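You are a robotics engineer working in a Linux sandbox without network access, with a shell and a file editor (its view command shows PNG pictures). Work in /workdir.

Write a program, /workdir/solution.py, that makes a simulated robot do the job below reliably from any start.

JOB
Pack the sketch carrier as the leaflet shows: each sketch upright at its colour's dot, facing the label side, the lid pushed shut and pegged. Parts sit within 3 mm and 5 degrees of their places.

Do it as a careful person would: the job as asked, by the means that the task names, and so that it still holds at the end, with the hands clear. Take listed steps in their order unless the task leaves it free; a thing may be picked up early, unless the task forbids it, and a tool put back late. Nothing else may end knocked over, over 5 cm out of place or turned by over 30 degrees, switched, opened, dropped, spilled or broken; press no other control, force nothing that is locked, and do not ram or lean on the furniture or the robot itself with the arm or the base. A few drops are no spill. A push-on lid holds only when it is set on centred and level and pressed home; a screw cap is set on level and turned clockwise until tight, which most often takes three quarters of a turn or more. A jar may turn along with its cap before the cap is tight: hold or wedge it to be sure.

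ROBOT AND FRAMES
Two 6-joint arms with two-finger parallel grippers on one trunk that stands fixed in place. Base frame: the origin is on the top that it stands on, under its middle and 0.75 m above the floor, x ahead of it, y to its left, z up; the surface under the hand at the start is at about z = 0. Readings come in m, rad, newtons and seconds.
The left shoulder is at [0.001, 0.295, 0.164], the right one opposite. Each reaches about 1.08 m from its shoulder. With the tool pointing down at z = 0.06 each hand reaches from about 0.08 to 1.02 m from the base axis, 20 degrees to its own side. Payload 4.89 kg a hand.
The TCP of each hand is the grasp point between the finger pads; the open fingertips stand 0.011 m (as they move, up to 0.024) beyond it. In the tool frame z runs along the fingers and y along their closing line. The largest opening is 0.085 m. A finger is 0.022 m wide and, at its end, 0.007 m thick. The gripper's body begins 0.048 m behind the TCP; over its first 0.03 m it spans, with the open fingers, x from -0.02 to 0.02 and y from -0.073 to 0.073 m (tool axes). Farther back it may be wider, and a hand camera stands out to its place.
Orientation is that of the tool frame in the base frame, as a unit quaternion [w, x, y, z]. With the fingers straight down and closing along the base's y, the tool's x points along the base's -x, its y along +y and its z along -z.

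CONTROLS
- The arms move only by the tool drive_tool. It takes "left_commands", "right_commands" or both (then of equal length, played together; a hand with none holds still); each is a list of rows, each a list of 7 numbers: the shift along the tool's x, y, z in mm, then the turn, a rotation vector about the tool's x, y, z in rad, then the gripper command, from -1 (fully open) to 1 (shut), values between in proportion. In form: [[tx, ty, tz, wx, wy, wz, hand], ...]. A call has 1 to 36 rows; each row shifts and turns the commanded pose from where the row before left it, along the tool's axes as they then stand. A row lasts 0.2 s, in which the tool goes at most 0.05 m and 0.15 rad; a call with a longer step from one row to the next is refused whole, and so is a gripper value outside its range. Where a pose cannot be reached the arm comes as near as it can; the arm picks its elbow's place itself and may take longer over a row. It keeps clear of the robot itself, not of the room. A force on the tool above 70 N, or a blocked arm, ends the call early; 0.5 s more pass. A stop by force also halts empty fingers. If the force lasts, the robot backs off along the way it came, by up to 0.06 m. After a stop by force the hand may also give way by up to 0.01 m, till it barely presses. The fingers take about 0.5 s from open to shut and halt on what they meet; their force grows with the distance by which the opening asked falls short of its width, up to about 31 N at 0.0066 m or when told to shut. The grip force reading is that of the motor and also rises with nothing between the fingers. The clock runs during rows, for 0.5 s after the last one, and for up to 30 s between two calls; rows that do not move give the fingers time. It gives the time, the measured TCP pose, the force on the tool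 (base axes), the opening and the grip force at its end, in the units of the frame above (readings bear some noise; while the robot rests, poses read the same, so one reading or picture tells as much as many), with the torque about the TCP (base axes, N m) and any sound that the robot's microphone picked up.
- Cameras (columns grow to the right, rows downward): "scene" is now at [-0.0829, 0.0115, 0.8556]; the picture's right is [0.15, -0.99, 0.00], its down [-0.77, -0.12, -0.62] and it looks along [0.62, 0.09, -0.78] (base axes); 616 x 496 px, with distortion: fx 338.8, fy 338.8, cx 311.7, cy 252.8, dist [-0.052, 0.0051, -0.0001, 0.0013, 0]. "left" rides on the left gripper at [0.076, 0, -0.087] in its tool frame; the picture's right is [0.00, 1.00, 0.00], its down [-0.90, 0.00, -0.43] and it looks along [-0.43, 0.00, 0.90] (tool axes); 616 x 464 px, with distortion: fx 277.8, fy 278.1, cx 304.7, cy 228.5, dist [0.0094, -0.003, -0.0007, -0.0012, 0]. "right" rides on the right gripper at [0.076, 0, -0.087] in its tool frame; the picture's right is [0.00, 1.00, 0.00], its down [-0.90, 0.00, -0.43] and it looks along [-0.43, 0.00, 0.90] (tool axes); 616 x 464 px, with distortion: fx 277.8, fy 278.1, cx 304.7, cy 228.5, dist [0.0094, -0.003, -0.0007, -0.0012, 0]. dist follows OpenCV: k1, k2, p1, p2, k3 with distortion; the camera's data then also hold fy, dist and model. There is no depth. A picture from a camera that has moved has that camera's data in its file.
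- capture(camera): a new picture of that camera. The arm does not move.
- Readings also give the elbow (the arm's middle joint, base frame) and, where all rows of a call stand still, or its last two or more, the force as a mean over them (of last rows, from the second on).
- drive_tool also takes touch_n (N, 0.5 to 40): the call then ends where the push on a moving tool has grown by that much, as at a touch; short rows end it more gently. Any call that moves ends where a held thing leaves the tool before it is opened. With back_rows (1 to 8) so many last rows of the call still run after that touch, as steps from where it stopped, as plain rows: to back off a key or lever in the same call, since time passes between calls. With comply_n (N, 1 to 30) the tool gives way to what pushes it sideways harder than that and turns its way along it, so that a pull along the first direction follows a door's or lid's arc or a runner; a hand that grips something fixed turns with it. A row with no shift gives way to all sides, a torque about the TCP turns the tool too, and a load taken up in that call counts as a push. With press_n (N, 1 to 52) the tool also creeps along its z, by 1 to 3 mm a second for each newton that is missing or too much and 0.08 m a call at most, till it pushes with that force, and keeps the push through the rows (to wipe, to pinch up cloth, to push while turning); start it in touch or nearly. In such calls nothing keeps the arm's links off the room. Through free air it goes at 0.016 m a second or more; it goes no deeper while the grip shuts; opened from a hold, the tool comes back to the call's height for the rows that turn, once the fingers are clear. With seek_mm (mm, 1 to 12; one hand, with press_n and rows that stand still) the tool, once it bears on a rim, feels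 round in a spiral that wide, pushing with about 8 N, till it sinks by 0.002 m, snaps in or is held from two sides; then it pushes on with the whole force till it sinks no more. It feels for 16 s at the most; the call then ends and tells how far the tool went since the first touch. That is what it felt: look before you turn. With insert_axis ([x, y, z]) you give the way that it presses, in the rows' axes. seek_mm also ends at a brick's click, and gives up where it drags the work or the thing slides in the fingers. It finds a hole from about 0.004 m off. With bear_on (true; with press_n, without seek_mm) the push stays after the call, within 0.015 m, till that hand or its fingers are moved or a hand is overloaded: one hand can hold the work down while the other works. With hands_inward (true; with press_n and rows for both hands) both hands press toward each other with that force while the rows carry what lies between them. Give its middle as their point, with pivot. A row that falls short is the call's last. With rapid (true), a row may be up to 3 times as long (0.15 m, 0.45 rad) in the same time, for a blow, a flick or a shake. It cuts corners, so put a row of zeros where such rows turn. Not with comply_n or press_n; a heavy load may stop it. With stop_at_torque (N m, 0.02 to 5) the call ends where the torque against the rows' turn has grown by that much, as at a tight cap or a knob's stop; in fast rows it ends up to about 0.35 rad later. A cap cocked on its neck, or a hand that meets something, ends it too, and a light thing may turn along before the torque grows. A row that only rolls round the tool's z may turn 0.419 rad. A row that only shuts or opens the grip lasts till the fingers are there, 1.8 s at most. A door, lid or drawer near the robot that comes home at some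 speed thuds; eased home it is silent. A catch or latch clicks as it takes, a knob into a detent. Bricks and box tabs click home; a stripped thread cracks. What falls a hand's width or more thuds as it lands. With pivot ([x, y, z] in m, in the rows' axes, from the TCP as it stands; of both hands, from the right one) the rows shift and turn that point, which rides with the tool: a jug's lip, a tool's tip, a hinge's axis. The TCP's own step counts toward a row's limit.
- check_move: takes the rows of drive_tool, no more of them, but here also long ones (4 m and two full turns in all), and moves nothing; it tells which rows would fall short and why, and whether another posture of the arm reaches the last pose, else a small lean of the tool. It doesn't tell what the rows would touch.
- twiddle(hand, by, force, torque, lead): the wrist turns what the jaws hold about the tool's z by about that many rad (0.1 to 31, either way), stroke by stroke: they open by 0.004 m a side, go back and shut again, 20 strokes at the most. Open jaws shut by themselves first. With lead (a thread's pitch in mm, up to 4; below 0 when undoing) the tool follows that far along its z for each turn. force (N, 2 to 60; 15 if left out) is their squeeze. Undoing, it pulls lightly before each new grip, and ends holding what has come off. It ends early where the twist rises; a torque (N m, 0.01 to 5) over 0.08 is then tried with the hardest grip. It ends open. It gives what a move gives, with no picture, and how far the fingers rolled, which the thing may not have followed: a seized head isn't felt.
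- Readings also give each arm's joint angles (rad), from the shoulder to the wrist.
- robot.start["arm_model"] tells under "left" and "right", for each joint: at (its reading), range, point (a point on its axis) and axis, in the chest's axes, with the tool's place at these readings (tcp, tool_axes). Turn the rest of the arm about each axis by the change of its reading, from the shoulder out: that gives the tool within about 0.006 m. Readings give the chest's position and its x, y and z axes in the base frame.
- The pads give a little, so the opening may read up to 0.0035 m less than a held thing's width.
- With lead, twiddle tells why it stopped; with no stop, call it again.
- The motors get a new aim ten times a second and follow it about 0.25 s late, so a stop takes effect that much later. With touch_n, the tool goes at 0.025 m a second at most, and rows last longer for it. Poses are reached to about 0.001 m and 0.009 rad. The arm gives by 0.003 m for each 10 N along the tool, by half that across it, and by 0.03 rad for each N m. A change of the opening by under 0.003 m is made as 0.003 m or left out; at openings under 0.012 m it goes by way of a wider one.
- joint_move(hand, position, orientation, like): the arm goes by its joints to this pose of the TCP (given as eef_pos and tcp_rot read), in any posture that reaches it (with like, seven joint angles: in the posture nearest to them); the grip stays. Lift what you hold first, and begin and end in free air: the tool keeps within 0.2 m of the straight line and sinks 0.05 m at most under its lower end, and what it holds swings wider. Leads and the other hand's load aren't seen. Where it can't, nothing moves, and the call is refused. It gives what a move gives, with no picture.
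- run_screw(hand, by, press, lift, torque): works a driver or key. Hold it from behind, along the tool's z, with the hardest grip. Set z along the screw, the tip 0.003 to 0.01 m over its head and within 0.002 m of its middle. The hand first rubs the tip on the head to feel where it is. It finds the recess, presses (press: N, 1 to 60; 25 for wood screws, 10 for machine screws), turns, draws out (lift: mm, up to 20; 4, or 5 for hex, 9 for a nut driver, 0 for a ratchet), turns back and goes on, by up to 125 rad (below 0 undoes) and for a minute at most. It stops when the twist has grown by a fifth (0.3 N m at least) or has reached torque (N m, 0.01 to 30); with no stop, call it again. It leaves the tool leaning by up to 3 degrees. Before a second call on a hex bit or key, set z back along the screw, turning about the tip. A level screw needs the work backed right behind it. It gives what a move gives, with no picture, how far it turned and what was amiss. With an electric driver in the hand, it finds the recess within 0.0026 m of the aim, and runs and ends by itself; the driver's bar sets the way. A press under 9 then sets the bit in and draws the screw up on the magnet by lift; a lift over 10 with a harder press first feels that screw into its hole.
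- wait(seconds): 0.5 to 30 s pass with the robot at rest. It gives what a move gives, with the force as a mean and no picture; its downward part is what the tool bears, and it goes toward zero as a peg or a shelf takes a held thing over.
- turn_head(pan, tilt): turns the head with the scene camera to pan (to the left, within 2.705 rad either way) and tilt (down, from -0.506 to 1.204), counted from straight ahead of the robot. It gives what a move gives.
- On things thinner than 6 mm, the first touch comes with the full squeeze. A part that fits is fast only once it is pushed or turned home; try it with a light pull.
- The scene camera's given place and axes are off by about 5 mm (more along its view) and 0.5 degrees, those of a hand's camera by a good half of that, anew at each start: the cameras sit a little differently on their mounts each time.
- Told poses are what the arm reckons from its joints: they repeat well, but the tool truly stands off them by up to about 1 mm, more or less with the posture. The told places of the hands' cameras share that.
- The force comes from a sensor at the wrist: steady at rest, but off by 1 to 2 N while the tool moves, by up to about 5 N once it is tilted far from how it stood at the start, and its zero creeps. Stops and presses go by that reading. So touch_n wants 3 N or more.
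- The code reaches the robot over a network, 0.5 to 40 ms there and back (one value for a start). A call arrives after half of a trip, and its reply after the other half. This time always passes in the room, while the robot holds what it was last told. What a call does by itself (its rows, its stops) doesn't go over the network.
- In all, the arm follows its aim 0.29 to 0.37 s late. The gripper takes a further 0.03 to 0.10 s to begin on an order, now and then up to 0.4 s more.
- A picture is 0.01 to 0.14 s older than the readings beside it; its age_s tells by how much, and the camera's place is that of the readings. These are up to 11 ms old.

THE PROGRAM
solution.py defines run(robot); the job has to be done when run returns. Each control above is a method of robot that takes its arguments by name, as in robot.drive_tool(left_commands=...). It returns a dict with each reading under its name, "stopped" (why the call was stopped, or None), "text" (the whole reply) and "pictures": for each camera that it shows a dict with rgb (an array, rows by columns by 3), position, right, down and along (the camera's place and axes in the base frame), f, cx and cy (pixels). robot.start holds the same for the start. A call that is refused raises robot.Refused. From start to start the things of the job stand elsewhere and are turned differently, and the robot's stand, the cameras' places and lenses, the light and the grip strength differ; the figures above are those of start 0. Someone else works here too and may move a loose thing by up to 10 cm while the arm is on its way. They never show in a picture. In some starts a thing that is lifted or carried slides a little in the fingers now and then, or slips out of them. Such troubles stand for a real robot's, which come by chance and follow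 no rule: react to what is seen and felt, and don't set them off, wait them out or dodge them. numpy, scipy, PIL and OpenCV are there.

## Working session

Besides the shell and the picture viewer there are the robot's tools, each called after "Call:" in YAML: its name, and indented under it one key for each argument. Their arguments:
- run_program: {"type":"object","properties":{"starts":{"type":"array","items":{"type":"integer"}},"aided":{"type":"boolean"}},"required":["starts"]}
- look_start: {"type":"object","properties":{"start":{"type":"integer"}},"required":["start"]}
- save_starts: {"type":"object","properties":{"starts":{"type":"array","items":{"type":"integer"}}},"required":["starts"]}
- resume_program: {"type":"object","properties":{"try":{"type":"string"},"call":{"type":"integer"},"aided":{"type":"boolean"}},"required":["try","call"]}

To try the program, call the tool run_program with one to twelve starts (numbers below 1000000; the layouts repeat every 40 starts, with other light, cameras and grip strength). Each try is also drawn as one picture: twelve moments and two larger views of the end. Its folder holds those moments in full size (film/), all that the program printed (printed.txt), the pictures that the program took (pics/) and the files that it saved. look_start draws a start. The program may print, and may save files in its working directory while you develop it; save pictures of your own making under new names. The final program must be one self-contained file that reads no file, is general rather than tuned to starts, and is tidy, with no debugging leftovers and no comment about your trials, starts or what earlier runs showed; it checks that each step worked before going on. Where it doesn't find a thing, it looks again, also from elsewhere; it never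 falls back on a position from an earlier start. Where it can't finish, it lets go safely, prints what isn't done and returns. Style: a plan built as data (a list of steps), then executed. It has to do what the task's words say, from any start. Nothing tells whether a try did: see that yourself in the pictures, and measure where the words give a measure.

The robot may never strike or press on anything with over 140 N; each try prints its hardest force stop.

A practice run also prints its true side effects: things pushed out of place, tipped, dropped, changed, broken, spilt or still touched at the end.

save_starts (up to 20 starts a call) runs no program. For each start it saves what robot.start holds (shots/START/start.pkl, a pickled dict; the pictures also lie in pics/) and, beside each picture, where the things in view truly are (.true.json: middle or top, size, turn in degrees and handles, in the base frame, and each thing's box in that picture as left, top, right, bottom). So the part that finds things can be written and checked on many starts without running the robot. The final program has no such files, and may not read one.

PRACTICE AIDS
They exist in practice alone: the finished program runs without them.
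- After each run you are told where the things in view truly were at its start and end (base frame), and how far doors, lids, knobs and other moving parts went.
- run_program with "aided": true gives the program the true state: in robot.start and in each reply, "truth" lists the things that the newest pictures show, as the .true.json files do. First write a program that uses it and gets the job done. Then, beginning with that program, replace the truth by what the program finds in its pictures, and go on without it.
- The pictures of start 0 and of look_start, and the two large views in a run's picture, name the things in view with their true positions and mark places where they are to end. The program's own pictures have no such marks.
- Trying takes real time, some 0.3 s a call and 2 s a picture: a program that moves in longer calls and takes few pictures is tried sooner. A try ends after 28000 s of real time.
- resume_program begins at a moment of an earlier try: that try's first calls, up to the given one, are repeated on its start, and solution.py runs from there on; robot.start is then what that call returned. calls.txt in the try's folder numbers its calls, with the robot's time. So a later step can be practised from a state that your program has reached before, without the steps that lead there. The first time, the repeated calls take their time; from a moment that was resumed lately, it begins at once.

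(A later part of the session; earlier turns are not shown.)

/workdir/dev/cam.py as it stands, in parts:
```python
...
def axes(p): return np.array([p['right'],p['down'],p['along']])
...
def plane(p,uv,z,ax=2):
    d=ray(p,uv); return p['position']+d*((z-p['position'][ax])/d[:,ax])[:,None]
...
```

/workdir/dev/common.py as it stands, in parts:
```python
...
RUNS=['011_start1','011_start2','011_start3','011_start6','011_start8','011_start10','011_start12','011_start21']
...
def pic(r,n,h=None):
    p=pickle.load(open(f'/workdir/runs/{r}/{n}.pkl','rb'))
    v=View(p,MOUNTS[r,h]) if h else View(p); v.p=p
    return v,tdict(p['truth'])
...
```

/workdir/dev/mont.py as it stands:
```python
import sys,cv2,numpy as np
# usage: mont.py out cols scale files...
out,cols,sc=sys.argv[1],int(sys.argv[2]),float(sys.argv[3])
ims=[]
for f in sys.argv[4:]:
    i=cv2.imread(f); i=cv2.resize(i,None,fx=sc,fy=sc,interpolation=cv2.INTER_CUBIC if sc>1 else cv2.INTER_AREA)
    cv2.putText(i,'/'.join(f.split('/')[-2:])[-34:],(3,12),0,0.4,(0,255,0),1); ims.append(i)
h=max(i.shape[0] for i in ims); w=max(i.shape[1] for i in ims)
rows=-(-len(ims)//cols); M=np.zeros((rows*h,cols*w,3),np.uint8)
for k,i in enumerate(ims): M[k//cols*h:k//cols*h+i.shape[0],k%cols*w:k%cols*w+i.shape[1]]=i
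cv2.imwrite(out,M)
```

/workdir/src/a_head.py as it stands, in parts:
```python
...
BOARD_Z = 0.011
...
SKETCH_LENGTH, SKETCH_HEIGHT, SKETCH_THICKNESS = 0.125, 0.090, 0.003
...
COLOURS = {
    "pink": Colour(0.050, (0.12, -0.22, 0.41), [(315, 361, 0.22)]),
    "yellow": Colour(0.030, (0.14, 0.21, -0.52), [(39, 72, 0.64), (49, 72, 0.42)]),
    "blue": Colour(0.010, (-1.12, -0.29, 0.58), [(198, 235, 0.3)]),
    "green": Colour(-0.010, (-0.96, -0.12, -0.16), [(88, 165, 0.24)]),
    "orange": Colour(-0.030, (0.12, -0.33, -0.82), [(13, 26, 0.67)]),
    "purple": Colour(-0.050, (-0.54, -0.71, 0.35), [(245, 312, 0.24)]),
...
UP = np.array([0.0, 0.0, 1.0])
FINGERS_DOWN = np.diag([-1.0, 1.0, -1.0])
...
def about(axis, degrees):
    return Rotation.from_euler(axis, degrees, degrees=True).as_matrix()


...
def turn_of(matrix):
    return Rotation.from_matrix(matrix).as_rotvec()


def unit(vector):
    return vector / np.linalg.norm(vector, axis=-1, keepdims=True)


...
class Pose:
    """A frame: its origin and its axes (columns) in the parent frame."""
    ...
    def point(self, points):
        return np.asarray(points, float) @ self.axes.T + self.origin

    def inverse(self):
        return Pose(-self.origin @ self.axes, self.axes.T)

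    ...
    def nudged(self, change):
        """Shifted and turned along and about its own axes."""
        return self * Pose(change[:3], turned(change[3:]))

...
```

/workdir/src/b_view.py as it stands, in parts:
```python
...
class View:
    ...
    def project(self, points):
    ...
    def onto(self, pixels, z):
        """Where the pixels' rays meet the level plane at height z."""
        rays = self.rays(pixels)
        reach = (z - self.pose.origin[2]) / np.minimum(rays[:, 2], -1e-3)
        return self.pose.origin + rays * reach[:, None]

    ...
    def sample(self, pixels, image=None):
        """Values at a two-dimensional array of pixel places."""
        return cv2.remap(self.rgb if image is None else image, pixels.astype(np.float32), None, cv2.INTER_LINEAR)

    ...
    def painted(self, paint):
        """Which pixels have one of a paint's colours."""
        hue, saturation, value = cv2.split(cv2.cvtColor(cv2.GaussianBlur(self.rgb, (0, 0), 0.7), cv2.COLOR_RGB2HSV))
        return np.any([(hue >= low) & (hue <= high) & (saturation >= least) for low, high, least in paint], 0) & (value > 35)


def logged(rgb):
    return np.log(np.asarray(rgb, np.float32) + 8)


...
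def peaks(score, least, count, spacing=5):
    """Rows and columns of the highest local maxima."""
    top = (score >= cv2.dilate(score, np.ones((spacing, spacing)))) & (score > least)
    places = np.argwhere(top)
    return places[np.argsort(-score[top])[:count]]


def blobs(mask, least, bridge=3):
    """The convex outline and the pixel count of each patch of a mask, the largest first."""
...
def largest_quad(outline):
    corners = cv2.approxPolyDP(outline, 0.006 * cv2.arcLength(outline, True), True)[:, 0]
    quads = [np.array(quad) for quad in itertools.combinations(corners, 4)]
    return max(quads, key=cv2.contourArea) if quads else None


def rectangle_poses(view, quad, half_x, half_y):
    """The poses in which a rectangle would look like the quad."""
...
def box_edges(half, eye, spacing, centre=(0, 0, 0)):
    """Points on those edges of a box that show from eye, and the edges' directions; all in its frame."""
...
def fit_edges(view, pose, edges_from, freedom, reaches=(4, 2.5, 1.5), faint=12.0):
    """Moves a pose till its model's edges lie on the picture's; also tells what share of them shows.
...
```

View /workdir/dev/m.png

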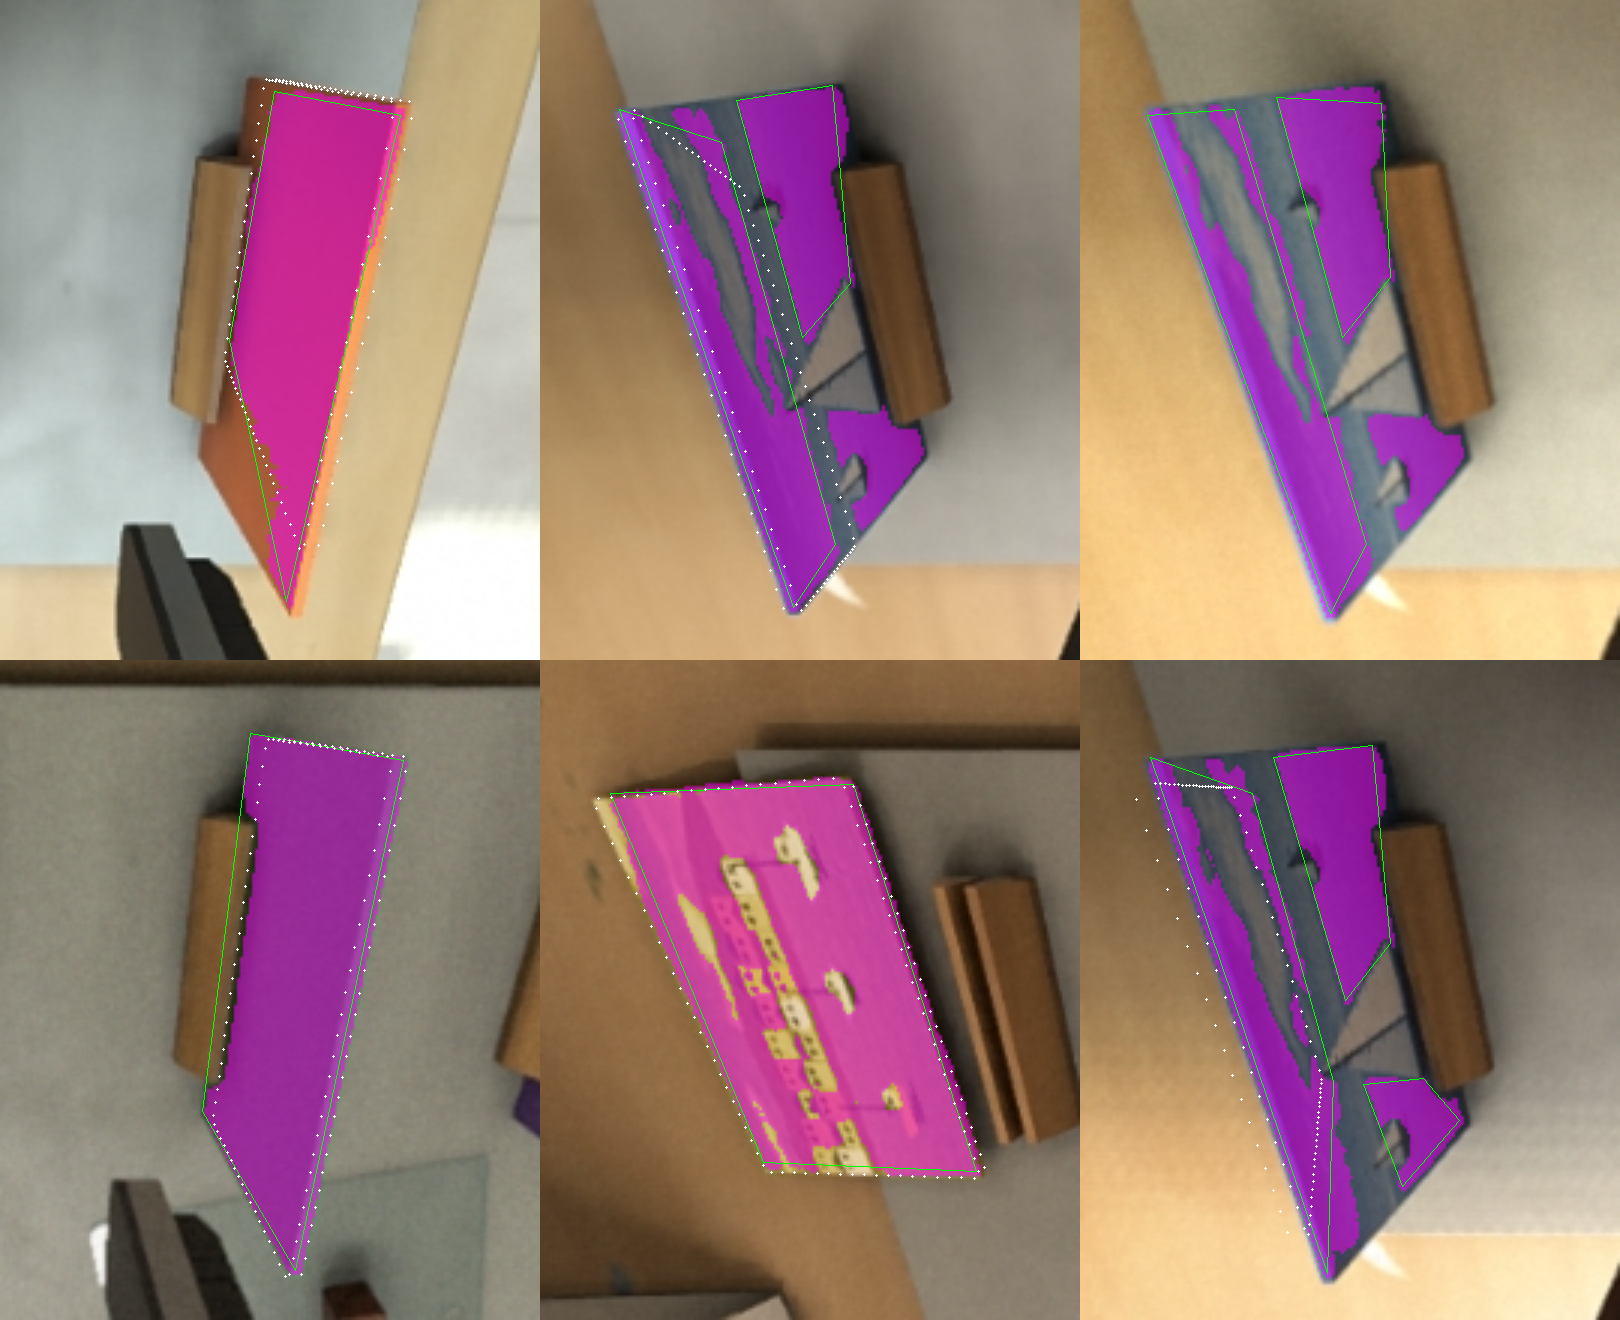

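```bash
cd /workdir; sed -i 's/\[(13, 26, 0.67)\]/[(13, 26, 0.67), (14, 22.5, 0.5)]/; s/\[(198, 235, 0.3)\]/[(195, 235, 0.26)]/' src/a_head.py; cat > src/d_sketch.py <<'E'
# ---------------------------------------------------------------- finding the sketches
# A sketch's frame has its origin in its middle, x out of the painted face and z to the picture's top.

SKETCH_HALF = np.array([SKETCH_THICKNESS, SKETCH_LENGTH, SKETCH_HEIGHT]) / 2


def sketch_edges(eye):
    return box_edges(SKETCH_HALF, eye, 0.005)


def edges_above_stand(eye):
    points, directions = sketch_edges(eye)
    shown = (np.abs(points[:, 1]) > 0.042) | (points[:, 2] > 0)
    return points[shown], directions[shown]


def sketch_quads(view, name, bridge):
    for outline, area in blobs(view.painted(COLOURS[name].paint), 120, bridge)[:8]:
        quad = largest_quad(outline)
        if quad is not None and cv2.contourArea(quad) > 0.75 * area and area > 0.5 * cv2.contourArea(outline):
            yield quad


def facing_camera(view, origin, normal, top):
    normal = normal * np.sign(normal @ (view.pose.origin - origin))
    return Pose(origin, np.c_[normal, np.cross(top, normal), top])


def loose_guesses(view, quad):
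    """The poses, in any attitude near the table, in which a sketch would fill the quad."""
    size = cv2.arcLength(quad, True) / 4
    for miss, face in rectangle_poses(view, quad, SKETCH_HALF[1], SKETCH_HALF[2])[:3]:
        distance = np.linalg.norm(face.origin - view.pose.origin)
        if miss < 1.5 + 0.1 * size and abs(face.origin[2] - 0.06) < 0.07 + 0.12 * distance:
            yield facing_camera(view, face.origin, face.axes[:, 2], face.axes[:, 1] * np.sign(face.axes[2, 1] + 1e-9))


def standing_guesses(view, quad):
    """The poses of a sketch that stands on the board with a side of the quad as its top edge."""
    corners = view.onto(quad, BOARD_Z + SKETCH_HEIGHT)
    for a, b in zip(corners, np.roll(corners, 1, 0)):
        if abs(np.linalg.norm(a - b) - SKETCH_LENGTH) < 0.025:
            pose = facing_camera(view, (a + b) / 2 - UP * SKETCH_HALF[2], unit(np.cross(a - b, UP)), UP)
            if pose.axes[:, 0] @ (corners.mean(0) - a) > 0:
                yield pose


def spot_sketch(view, name):
    """Rough poses of the patches in a picture from afar that could be this sketch."""
    spots = []
    for quad in sketch_quads(view, name, 5):
        guess = next(loose_guesses(view, quad), None)
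        if guess is not None:
            standing = next(standing_guesses(view, quad), None) if guess.axes[2, 2] > 0.5 else None
            spots.append(standing or Pose(view.onto(quad.mean(0), 0.025)[0], guess.axes))
    return spots


def find_sketch(view, name, near):
    """The pose of a sketch that shows from close by, x toward the camera; or None."""
    starts = []
    for quad in itertools.chain(sketch_quads(view, name, 5), sketch_quads(view, name, 17)):
        starts += [(pose, edges_above_stand, [0.005, 0.005, 0.0001, 0.001, 0.03, 0.05], 0.08)
                   for pose in standing_guesses(view, quad)]
        starts += [(pose, sketch_edges, [0.005] * 3 + [0.1] * 3, 0.0) for pose in loose_guesses(view, quad)]
    mask = view.painted(COLOURS[name].paint).astype(np.float32)
    best, best_score = None, 0.62
    for guess, edges, freedom, credit in starts:
        if np.linalg.norm(guess.origin - near) > 0.16:
            continue
        for depth in (0, -SKETCH_THICKNESS):
            pose, share = fit_edges(view, guess.nudged([depth, 0, 0, 0, 0, 0]), edges, freedom, (7, 4, 2.5, 1.5))
            if share + credit > best_score and view.sample(face_pixels(view, pose), mask).mean() > 0.3:
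                best, best_score = pose, share + credit
    return best


def face_pixels(view, sketch):
    """Where the face that the camera sees lies in the picture, as a grid with the frame's top first."""
    side = np.sign(sketch.inverse().point(view.pose.origin)[0])
    across, down = np.meshgrid(np.arange(-0.056, 0.057, 0.002), np.arange(-0.04, 0.041, 0.002))
    return view.project(sketch.point(np.stack([np.full_like(down, side * SKETCH_HALF[0]), side * across, -down], -1)))


def is_painted(view, sketch):
    image = logged(view.sample(face_pixels(view, sketch))[:26])
    detail = cv2.GaussianBlur(image, (0, 0), 1) - cv2.GaussianBlur(image, (0, 0), 4)
    return np.percentile(np.abs(detail).max(2), 80) > 0.045


def step_place(rows, change):
    """The row, finer than the samples, at which a change peaks."""
    i = int(np.clip(np.argmax(change), 1, len(change) - 2))
    bend = min(change[i - 1] - 2 * change[i] + change[i + 1], -1e-6)
    return rows[i] + (rows[1] - rows[0]) * np.clip(0.5 * (change[i - 1] - change[i + 1]) / bend, -1, 1)


def held_corners(view, sketch):
    """The picture rows of a held sketch's near bottom, near top and far top corner; None where unclear.

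    The hand's camera looks along the sketch, which shows as a strip down the picture.
    """
    side = np.sign(sketch.inverse().point(view.pose.origin)[1])
    path = SKETCH_HALF * [[0, side, -1], [0, side, 1], [0, 0.45 * side, 1], [0, -0.65 * side, 1], [0, -side, 1]]
    bottom, top, inner, beyond, far = view.project(sketch.point(path))
    rows = np.arange(8, len(view.rgb) - 8, 0.5)
    marks = np.array([bottom, top, far])
    columns = np.interp(rows, marks[:, 1], marks[:, 0])

    def strip(offset):
        places = np.stack([columns[:, None] + offset + [-0.6, 0, 0.6], np.tile(rows[:, None], 3)], -1)
        return view.sample(places).mean(1)

    def contrast(offset, half_width):
        middle = strip(offset)
        return np.minimum(*(np.linalg.norm(middle - strip(offset + sign * half_width), axis=1) for sign in (-1, 1)))

    def first_step(colours, start, direction, least):
        change = np.linalg.norm(np.roll(colours, 2, 0) - np.roll(colours, -2, 0), axis=1)
        order = np.flatnonzero((rows - start) * direction >= 0)[::direction]
        hits = order[change[order] > least]
        if len(hits) == 0 or not 8 < hits[0] < len(rows) - 8:
            return None
        span = np.arange(hits[0] - direction, hits[0] + 7 * direction, direction)
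        return step_place(rows[span], change[span])

    def best_offset(low, high, half_width):
        band = (rows >= low) & (rows <= high)
        return max(np.arange(-3, 3.1, 0.5), key=lambda offset: contrast(offset, half_width)[band].mean() - 0.3 * abs(offset))

    near = strip(best_offset(top[1] + 10, inner[1], 6.5))
    near_top = first_step(near, inner[1], -1, 18)
    near_bottom = None
    if near_top is not None:
        near = strip(best_offset(near_top - 14, near_top - 5, 5))
        near_bottom = first_step(near, near_top - 4, -1, 16)
    offset = best_offset(beyond[1] + 5, beyond[1] + 15, 5)
    shows = contrast(offset, 5)
    start = np.searchsorted(rows, beyond[1] + 5)
    level = np.median(shows[start:start + 20])
    ends = start + 20 + np.flatnonzero(shows[start + 20:] < 0.35 * level)
    far_top = None
    if level > 10 and len(ends):
        span = np.arange(ends[0] - 6, min(ends[0] + 4, len(rows) - 2))
        far_top = step_place(rows[span], np.linalg.norm(strip(offset)[span - 2] - strip(offset)[span + 2], axis=1))
    return near_bottom, near_top, far_top


def held_sketch(view, expected):
    """The pose of a sketch between the fingers, which may have slid or turned in its own plane."""
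    side = np.sign(expected.inverse().point(view.pose.origin)[1])
    corners = SKETCH_HALF * [[0, side, -1], [0, side, 1], [0, -side, 1]]
    rows = np.array([np.nan if row is None else row for row in held_corners(view, expected)])
    seen = np.isfinite(rows)
    at_grip = Pose([0, 0, SKETCH_HALF[2] - 0.008])

    def moved(values):
        return expected * at_grip.nudged([0, values[0], values[1], values[2], 0, 0]) * at_grip.inverse()

    def misses(values):
        return np.r_[view.project(moved(values).point(corners))[seen, 1] - rows[seen], 0.3 * values / [0.002, 0.005, 0.015]]

    fit = least_squares(misses, np.zeros(3), x_scale=[0.001, 0.001, 0.01])
    return moved(fit.x), seen


E
cat > dev/t_sk.py <<'E'
exec(open('dev/common.py').read())
for r in RUNS:
    v,T=pic(r,'over_s'); line=r
    for n in COLOURS:
        c=np.array(T[n]['centre']); line+=f' {n[0]}:'+','.join('%d/%d'%(np.linalg.norm(p.origin-c)*1000,p.yaw) for p in spot_sketch(v,n))
    print(line)
for r in RUNS:
    for a,n,h in (('pink_a','orange','right'),('yellow_a','green','left'),('green_a','purple','left'),('pink_a','blue','right')):
        v,T=pic(r,a,h); c=np.array(T[n]['centre']); t=time.time()
        p=find_sketch(v,n,c)
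        if p is None: print(r,n,None); continue
        top=p.point([0,0,.045])
        print(r,n,(p.origin-c)*1000,'top',(top-c)*1000,'up',np.degrees(p.axes[:2,2]),'yaw %.1f painted %d t %.2f'%(p.yaw,is_painted(v,p),time.time()-t))
E
cat > dev/t_held.py <<'E'
exec(open('dev/common.py').read())
for r in RUNS:
    for i,n in enumerate(COLOURS):
        h=('right','left')[i%2]; v,T=pic(r,n+'_c',h)
        if n not in T: continue
        q=v.p['rot']; tcp=Pose(v.p['tcp'],Rotation.from_quat(q[1:]+q[:1]).as_matrix())
        exp=tcp*Pose([0,0,0.053],(about('z',-90)@FINGERS_DOWN).T)
        rows=held_corners(v,exp); p,seen=held_sketch(v,exp); d=exp.inverse()*p
        print(r,n.ljust(6),[None if x is None else round(float(x),1) for x in rows],'d',d.origin[1:]*1000,'tilt %.2f'%np.degrees(turn_of(d.axes)[0]),'true',(np.array(T[n]['centre'])-exp.origin)[1:]*1000,T[n]['tilt'])
E
python3 dev/t_sk.py; python3 dev/t_held.py
```

```text
011_start1 p:53/178 y:55/-174 b:682/-120,47/178 g:15/-173 o:19/-179 p:14/-179
011_start2 p:7/177 y:9/178 b:39/177,1155/20 g:6/-177 o:9/-178 p:4/179
011_start3 p:20/177 y:12/178 b:544/179,688/-120 g:52/-58 o:20/178 p:10/179
011_start6 p:46/177 y:6/179 b:677/-119,1/-178 g:8/-173 o:2/-177 p:40/-66
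011_start8 p:4/178 y:11/175 b:595/159,735/-118,4/179 g:38/-50 o:6/178 p:14/-179
011_start10 p:56/176 y:55/-176 b:715/-119 g:16/179 o:60/87 p:16/178
011_start12 p:19/-178 y:10/-176 b:688/-118 g:9/-176 o:20/178 p:8/-179
011_start21 p:3/179 y:2/-177 b:693/-120 g:4/-179 o:43/175,528/179 p:5/-179
011_start1 orange [ 0.86 -0.51 -0.5 ] top [ 2.03 -0.49 44.48] up [1.49 0.02] yaw -179.9 painted 0 t 0.36
011_start1 green [ 0.82  0.74 -0.33] top [ 1.87  0.84 44.66] up [1.34 0.12] yaw -179.8 painted 0 t 0.28
011_start1 purple [ 0.9   0.79 -0.82] top [ 2.11  0.8  44.16] up [1.54 0.01] yaw -179.8 painted 0 t 0.49
011_start1 blue [ 0.33 -0.91 -1.  ] top [ 1.67 -0.95 43.98] up [ 1.71 -0.05] yaw 0.0 painted 1 t 0.53
011_start2 orange [ 0.73 -0.52 -0.45] top [ 1.9  -0.53 44.53] up [ 1.49 -0.01] yaw -179.7 painted 0 t 0.35
011_start2 green [ 0.85  0.68 -0.2 ] top [ 1.99  0.8  44.78] up [1.46 0.14] yaw -179.8 painted 0 t 0.36
011_start2 purple [ 1.03  0.86 -0.19] top [ 2.13  0.97 44.8 ] up [1.41 0.13] yaw -179.8 painted 0 t 0.35
011_start2 blue [-0.04 -1.45 -1.14] top [ 1.34 -1.39 43.84] up [1.76 0.08] yaw 0.2 painted 1 t 0.20
011_start3 orange [ 0.14  0.64 -0.55] top [ 1.37  0.57 44.43] up [ 1.56 -0.09] yaw -179.6 painted 0 t 0.24
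011_start3 green [ 0.78 -0.94 -0.29] top [ 2.02 -0.87 44.7 ] up [1.58 0.09] yaw -179.7 painted 0 t 0.24
011_start3 purple [ 0.91 -0.84 -0.26] top [ 2.09 -0.79 44.72] up [1.49 0.06] yaw -179.7 painted 0 t 0.25
011_start3 blue [-0.29 -1.03 -1.29] top [ 1.07 -1.06 43.69] up [ 1.74 -0.04] yaw 0.3 painted 1 t 0.26
011_start6 orange [ 0.46 -0.27 -1.29] top [ 1.72 -0.35 43.69] up [ 1.6  -0.11] yaw -179.8 painted 0 t 0.26
011_start6 green [ 1.84 -0.3  -0.56] top [ 3.07 -0.25 44.43] up [1.56 0.07] yaw -179.6 painted 0 t 0.23
011_start6 purple [ 1.46  0.08 -0.3 ] top [ 2.58  0.1  44.69] up [1.42 0.03] yaw -179.7 painted 0 t 0.24
011_start6 blue [-0.37 -1.02 -1.64] top [ 0.97 -1.04 43.34] up [ 1.71 -0.03] yaw 0.2 painted 1 t 0.27
011_start8 orange [ 0.36 -0.68 -1.28] top [ 1.6  -0.71 43.71] up [ 1.58 -0.03] yaw 179.9 painted 0 t 0.28
011_start8 green [ 1.1  -0.94 -0.23] top [ 2.26 -0.88 44.76] up [1.47 0.08] yaw -180.0 painted 0 t 0.25
011_start8 purple [ 1.21 -0.85 -0.25] top [ 2.34 -0.84 44.73] up [1.44 0.01] yaw -179.9 painted 0 t 0.22
011_start8 blue [-0.35 -0.22 -1.56] top [ 0.94 -0.23 43.42] up [ 1.64 -0.01] yaw -0.2 painted 1 t 0.19
011_start10 orange [ 0.37 -1.58 -0.24] top [ 1.52 -1.54 44.75] up [1.46 0.05] yaw 179.8 painted 0 t 0.24
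011_start10 green [ 0.67 -1.57 -0.21] top [ 1.96 -1.34 44.77] up [1.65 0.29] yaw -180.0 painted 0 t 0.26
011_start10 purple [ 0.59 -1.53 -0.08] top [ 1.84 -1.31 44.91] up [1.6  0.28] yaw -180.0 painted 0 t 0.24
011_start10 blue [-0.36 -1.05 -0.87] top [ 0.99 -1.04 44.11] up [1.72 0.02] yaw -0.2 painted 1 t 0.28
011_start12 orange [ 0.53  0.43 -0.39] top [ 1.7   0.29 44.59] up [ 1.49 -0.18] yaw -179.9 painted 0 t 0.24
011_start12 green [-0.21 -0.84 -0.37] top [ 0.95 -0.76 44.62] up [1.49 0.11] yaw 179.9 painted 0 t 0.23
011_start12 purple [-0.07 -0.79 -0.37] top [ 0.96 -0.74 44.62] up [1.32 0.06] yaw 180.0 painted 0 t 0.36
011_start12 blue [ 0.05  0.03 -1.16] top [ 1.32 -0.06 43.82] up [ 1.62 -0.12] yaw 0.0 painted 1 t 0.53
011_start21 orange [ 0.67 -0.53 -0.18] top [ 1.81 -0.45 44.81] up [1.45 0.1 ] yaw 179.8 painted 0 t 0.46
011_start21 green [ 0.3   0.23 -0.19] top [ 1.46  0.35 44.8 ] up [1.47 0.15] yaw -179.9 painted 0 t 0.35
011_start21 purple [ 0.35  0.08 -0.1 ] top [ 1.48  0.08 44.89] up [1.45 0.  ] yaw -179.8 painted 0 t 0.22
011_start21 blue [-0.11 -0.11 -1.09] top [ 1.19  0.   43.89] up [1.66 0.14] yaw -0.2 painted 1 t 0.25
011_start1 pink   [120.9, 145.9, 386.8] d [-0.57  0.53] tilt 0.52 true [-0.9  0.2] 0
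011_start1 yellow [118.2, 140.0, 393.0] d [0.54 0.28] tilt 0.16 true [-0.03 -0.2 ] 0
011_start1 blue   [127.1, 186.8, 383.0] d [-8.5  -3.32] tilt 6.85 true [-222.73 -126.1 ] 3
011_start1 green  [118.1, 137.9, 386.8] d [ 0.69 -3.39] tilt -0.14 true [-0.5 -4.6] 1
011_start1 orange [120.9, 143.9, 385.0] d [-0.21 -0.51] tilt 0.21 true [ 0.55 -0.4 ] 0
011_start1 purple [117.9, 138.8, 388.1] d [ 0.49 -2.52] tilt 0.10 true [-0.53 -3.3 ] 0
011_start2 pink   [122.8, 146.8, 394.1] d [-0.52 -0.57] tilt -0.01 true [ 0.28 -1.  ] 0
011_start2 yellow [121.1, 146.2, 393.2] d [1.37 0.7 ] tilt 0.13 true [ 0.28 -0.9 ] 0
011_start2 blue   [122.6, 149.2, 395.8] d [-0.87  0.38] tilt 0.42 true [-0.28  0.4 ] 1
011_start2 green  [120.8, 146.9, 392.2] d [0.91 0.38] tilt 0.39 true [-0.02 -0.2 ] 0
011_start2 orange [122.0, 145.8, 391.9] d [-0.58 -1.59] tilt 0.12 true [ 0.7 -0.2] 0
011_start2 purple [121.9, 146.2, 392.1] d [ 0.66 -0.18] tilt -0.07 true [ 0.78 -0.9 ] 0
011_start3 pink   [118.0, 140.0, 390.1] d [ 0.03 -0.98] tilt 0.16 true [ 0.5 -0.4] 0
011_start3 yellow [117.5, 139.1, 383.9] d [-1.25 -0.76] tilt 0.29 true [-0.15 -0.7 ] 1
011_start3 blue   [119.0, 141.9, 392.2] d [-0.29 -0.41] tilt 0.16 true [ 0.3 -0.5] 0
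011_start3 green  [118.0, 140.9, 386.8] d [-1.33  0.75] tilt 0.48 true [-0.68 -0.8 ] 0
011_start3 orange [118.5, 143.2, 392.1] d [-0.02 -0.37] tilt 0.52 true [-0.35 -0.4 ] 0
011_start3 purple [118.1, 140.1, 386.8] d [-1.42  1.03] tilt 0.23 true [-0.5  0.5] 0
011_start6 pink   [107.0, 132.8, 386.0] d [2.14 2.66] tilt 2.62 true [ 0.55 -0.  ] 0
011_start6 yellow [114.8, 132.8, 392.5] d [-0.02  2.14] tilt 0.08 true [ 0.07 -0.2 ] 0
011_start6 blue   [113.0, 131.9, 385.1] d [-0.19 -0.49] tilt 0.61 true [-0.25 -1.  ] 0
011_start6 green  [114.0, 132.8, 392.0] d [0.13 1.78] tilt 0.30 true [ 0.28 -0.1 ] 0
011_start6 orange [113.9, 130.9, 384.8] d [-0.32 -1.11] tilt 0.20 true [ 0.6 -0.6] 0
011_start6 purple [115.8, 133.9, 389.1] d [-0.74 -0.54] tilt 0.08 true [ 0.22 -0.  ] 0
011_start8 pink   [116.2, 135.1, 379.1] d [-0.15 -0.76] tilt 0.22 true [ 0.12 -1.  ] 0
011_start8 yellow [117.2, 138.1, 384.2] d [-0.47 -0.27] tilt 0.29 true [ 0.15 -1.3 ] 0
011_start8 blue   [117.2, 137.1, 380.1] d [-0.97 -0.83] tilt 0.19 true [-0.4 -0.7] 0
011_start8 green  [117.0, 139.0, 385.8] d [-0.32  1.2 ] tilt 0.33 true [ 0.05 -0.3 ] 0
011_start8 orange [117.0, 136.0, 379.9] d [-0.36 -0.75] tilt 0.09 true [ 0.37 -0.3 ] 0
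011_start8 purple [117.0, 139.2, 384.1] d [-0.64  0.17] tilt 0.60 true [ 0.05 -1.  ] 0
011_start10 pink   [122.0, 145.9, 390.8] d [-1.21  0.04] tilt 0.11 true [-0.1 -0.9] 0
011_start10 yellow [188.5, 192.1, 393.8] d [-43.8  -34.41] tilt -15.28 true [ 354.3 -170.2] 102
011_start10 blue   [121.8, 147.1, 390.2] d [-1.16 -0.26] tilt 0.41 true [-0.2 -1. ] 0
011_start10 green  [96.0, 161.2, 376.5] d [6.21 1.75] tilt 10.65 true [6.78 0.6 ] 12
011_start10 orange [122.2, 147.0, 392.2] d [-1.3   0.63] tilt 0.23 true [ 0.3 -0.5] 0
011_start10 purple [121.5, 147.1, 396.9] d [-0.99  0.96] tilt 0.40 true [-1.5 -0.6] 0
011_start12 pink   [112.1, 128.9, 391.1] d [ 1.04 -0.62] tilt 0.19 true [ 0.75 -0.3 ] 0
011_start12 yellow [121.9, 145.9, 394.0] d [-0.96  0.61] tilt 0.09 true [-0.17  0.3 ] 0
011_start12 blue   [113.9, 131.9, 393.0] d [ 0.17 -0.55] tilt 0.15 true [ 0.45 -0.5 ] 0
011_start12 green  [120.8, 147.8, 394.1] d [-0.49  1.11] tilt 0.84 true [-0.4  0.1] 0
011_start12 orange [112.0, 132.8, 391.2] d [ 0.18 -0.56] tilt 1.04 true [-0.37 -0.9 ] 0
011_start12 purple [121.1, 146.0, 393.2] d [-0.65  0.24] tilt 0.41 true [-0.5  0.1] 0
011_start21 pink   [122.0, 148.8, 395.0] d [-0.27  0.35] tilt 0.64 true [-0.7 -0.1] 0
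011_start21 yellow [122.2, 147.8, 393.2] d [ 0.68 -0.65] tilt 0.55 true [-0.13 -1.  ] 0
011_start21 blue   [122.5, 147.9, 395.8] d [-0.21  0.14] tilt 0.29 true [-0.5 -0.4] 0
011_start21 green  [122.5, 150.1, 396.2] d [0.53 0.91] tilt 0.79 true [-0.05 -0.4 ] 0
011_start21 orange [121.9, 141.2, 381.9] d [ 0.25 -7.28] tilt -0.38 true [ 1.2 -7.5] 0
011_start21 purple [123.2, 148.1, 395.9] d [0.   0.73] tilt 0.17 true [ 0.35 -0.3 ] 0
```

```bash
cd /workdir; python3 dev/mont.py dev/m.png 4 0.8 runs/011_start{1,6,12,21}/lid_0.png runs/011_start{1,6,12,21}/lid_a.png runs/011_start{1,6,3,21}/lid_c.png runs/011_start{1,6,3,12}/lid_e.png
```

```text
(no output)
```

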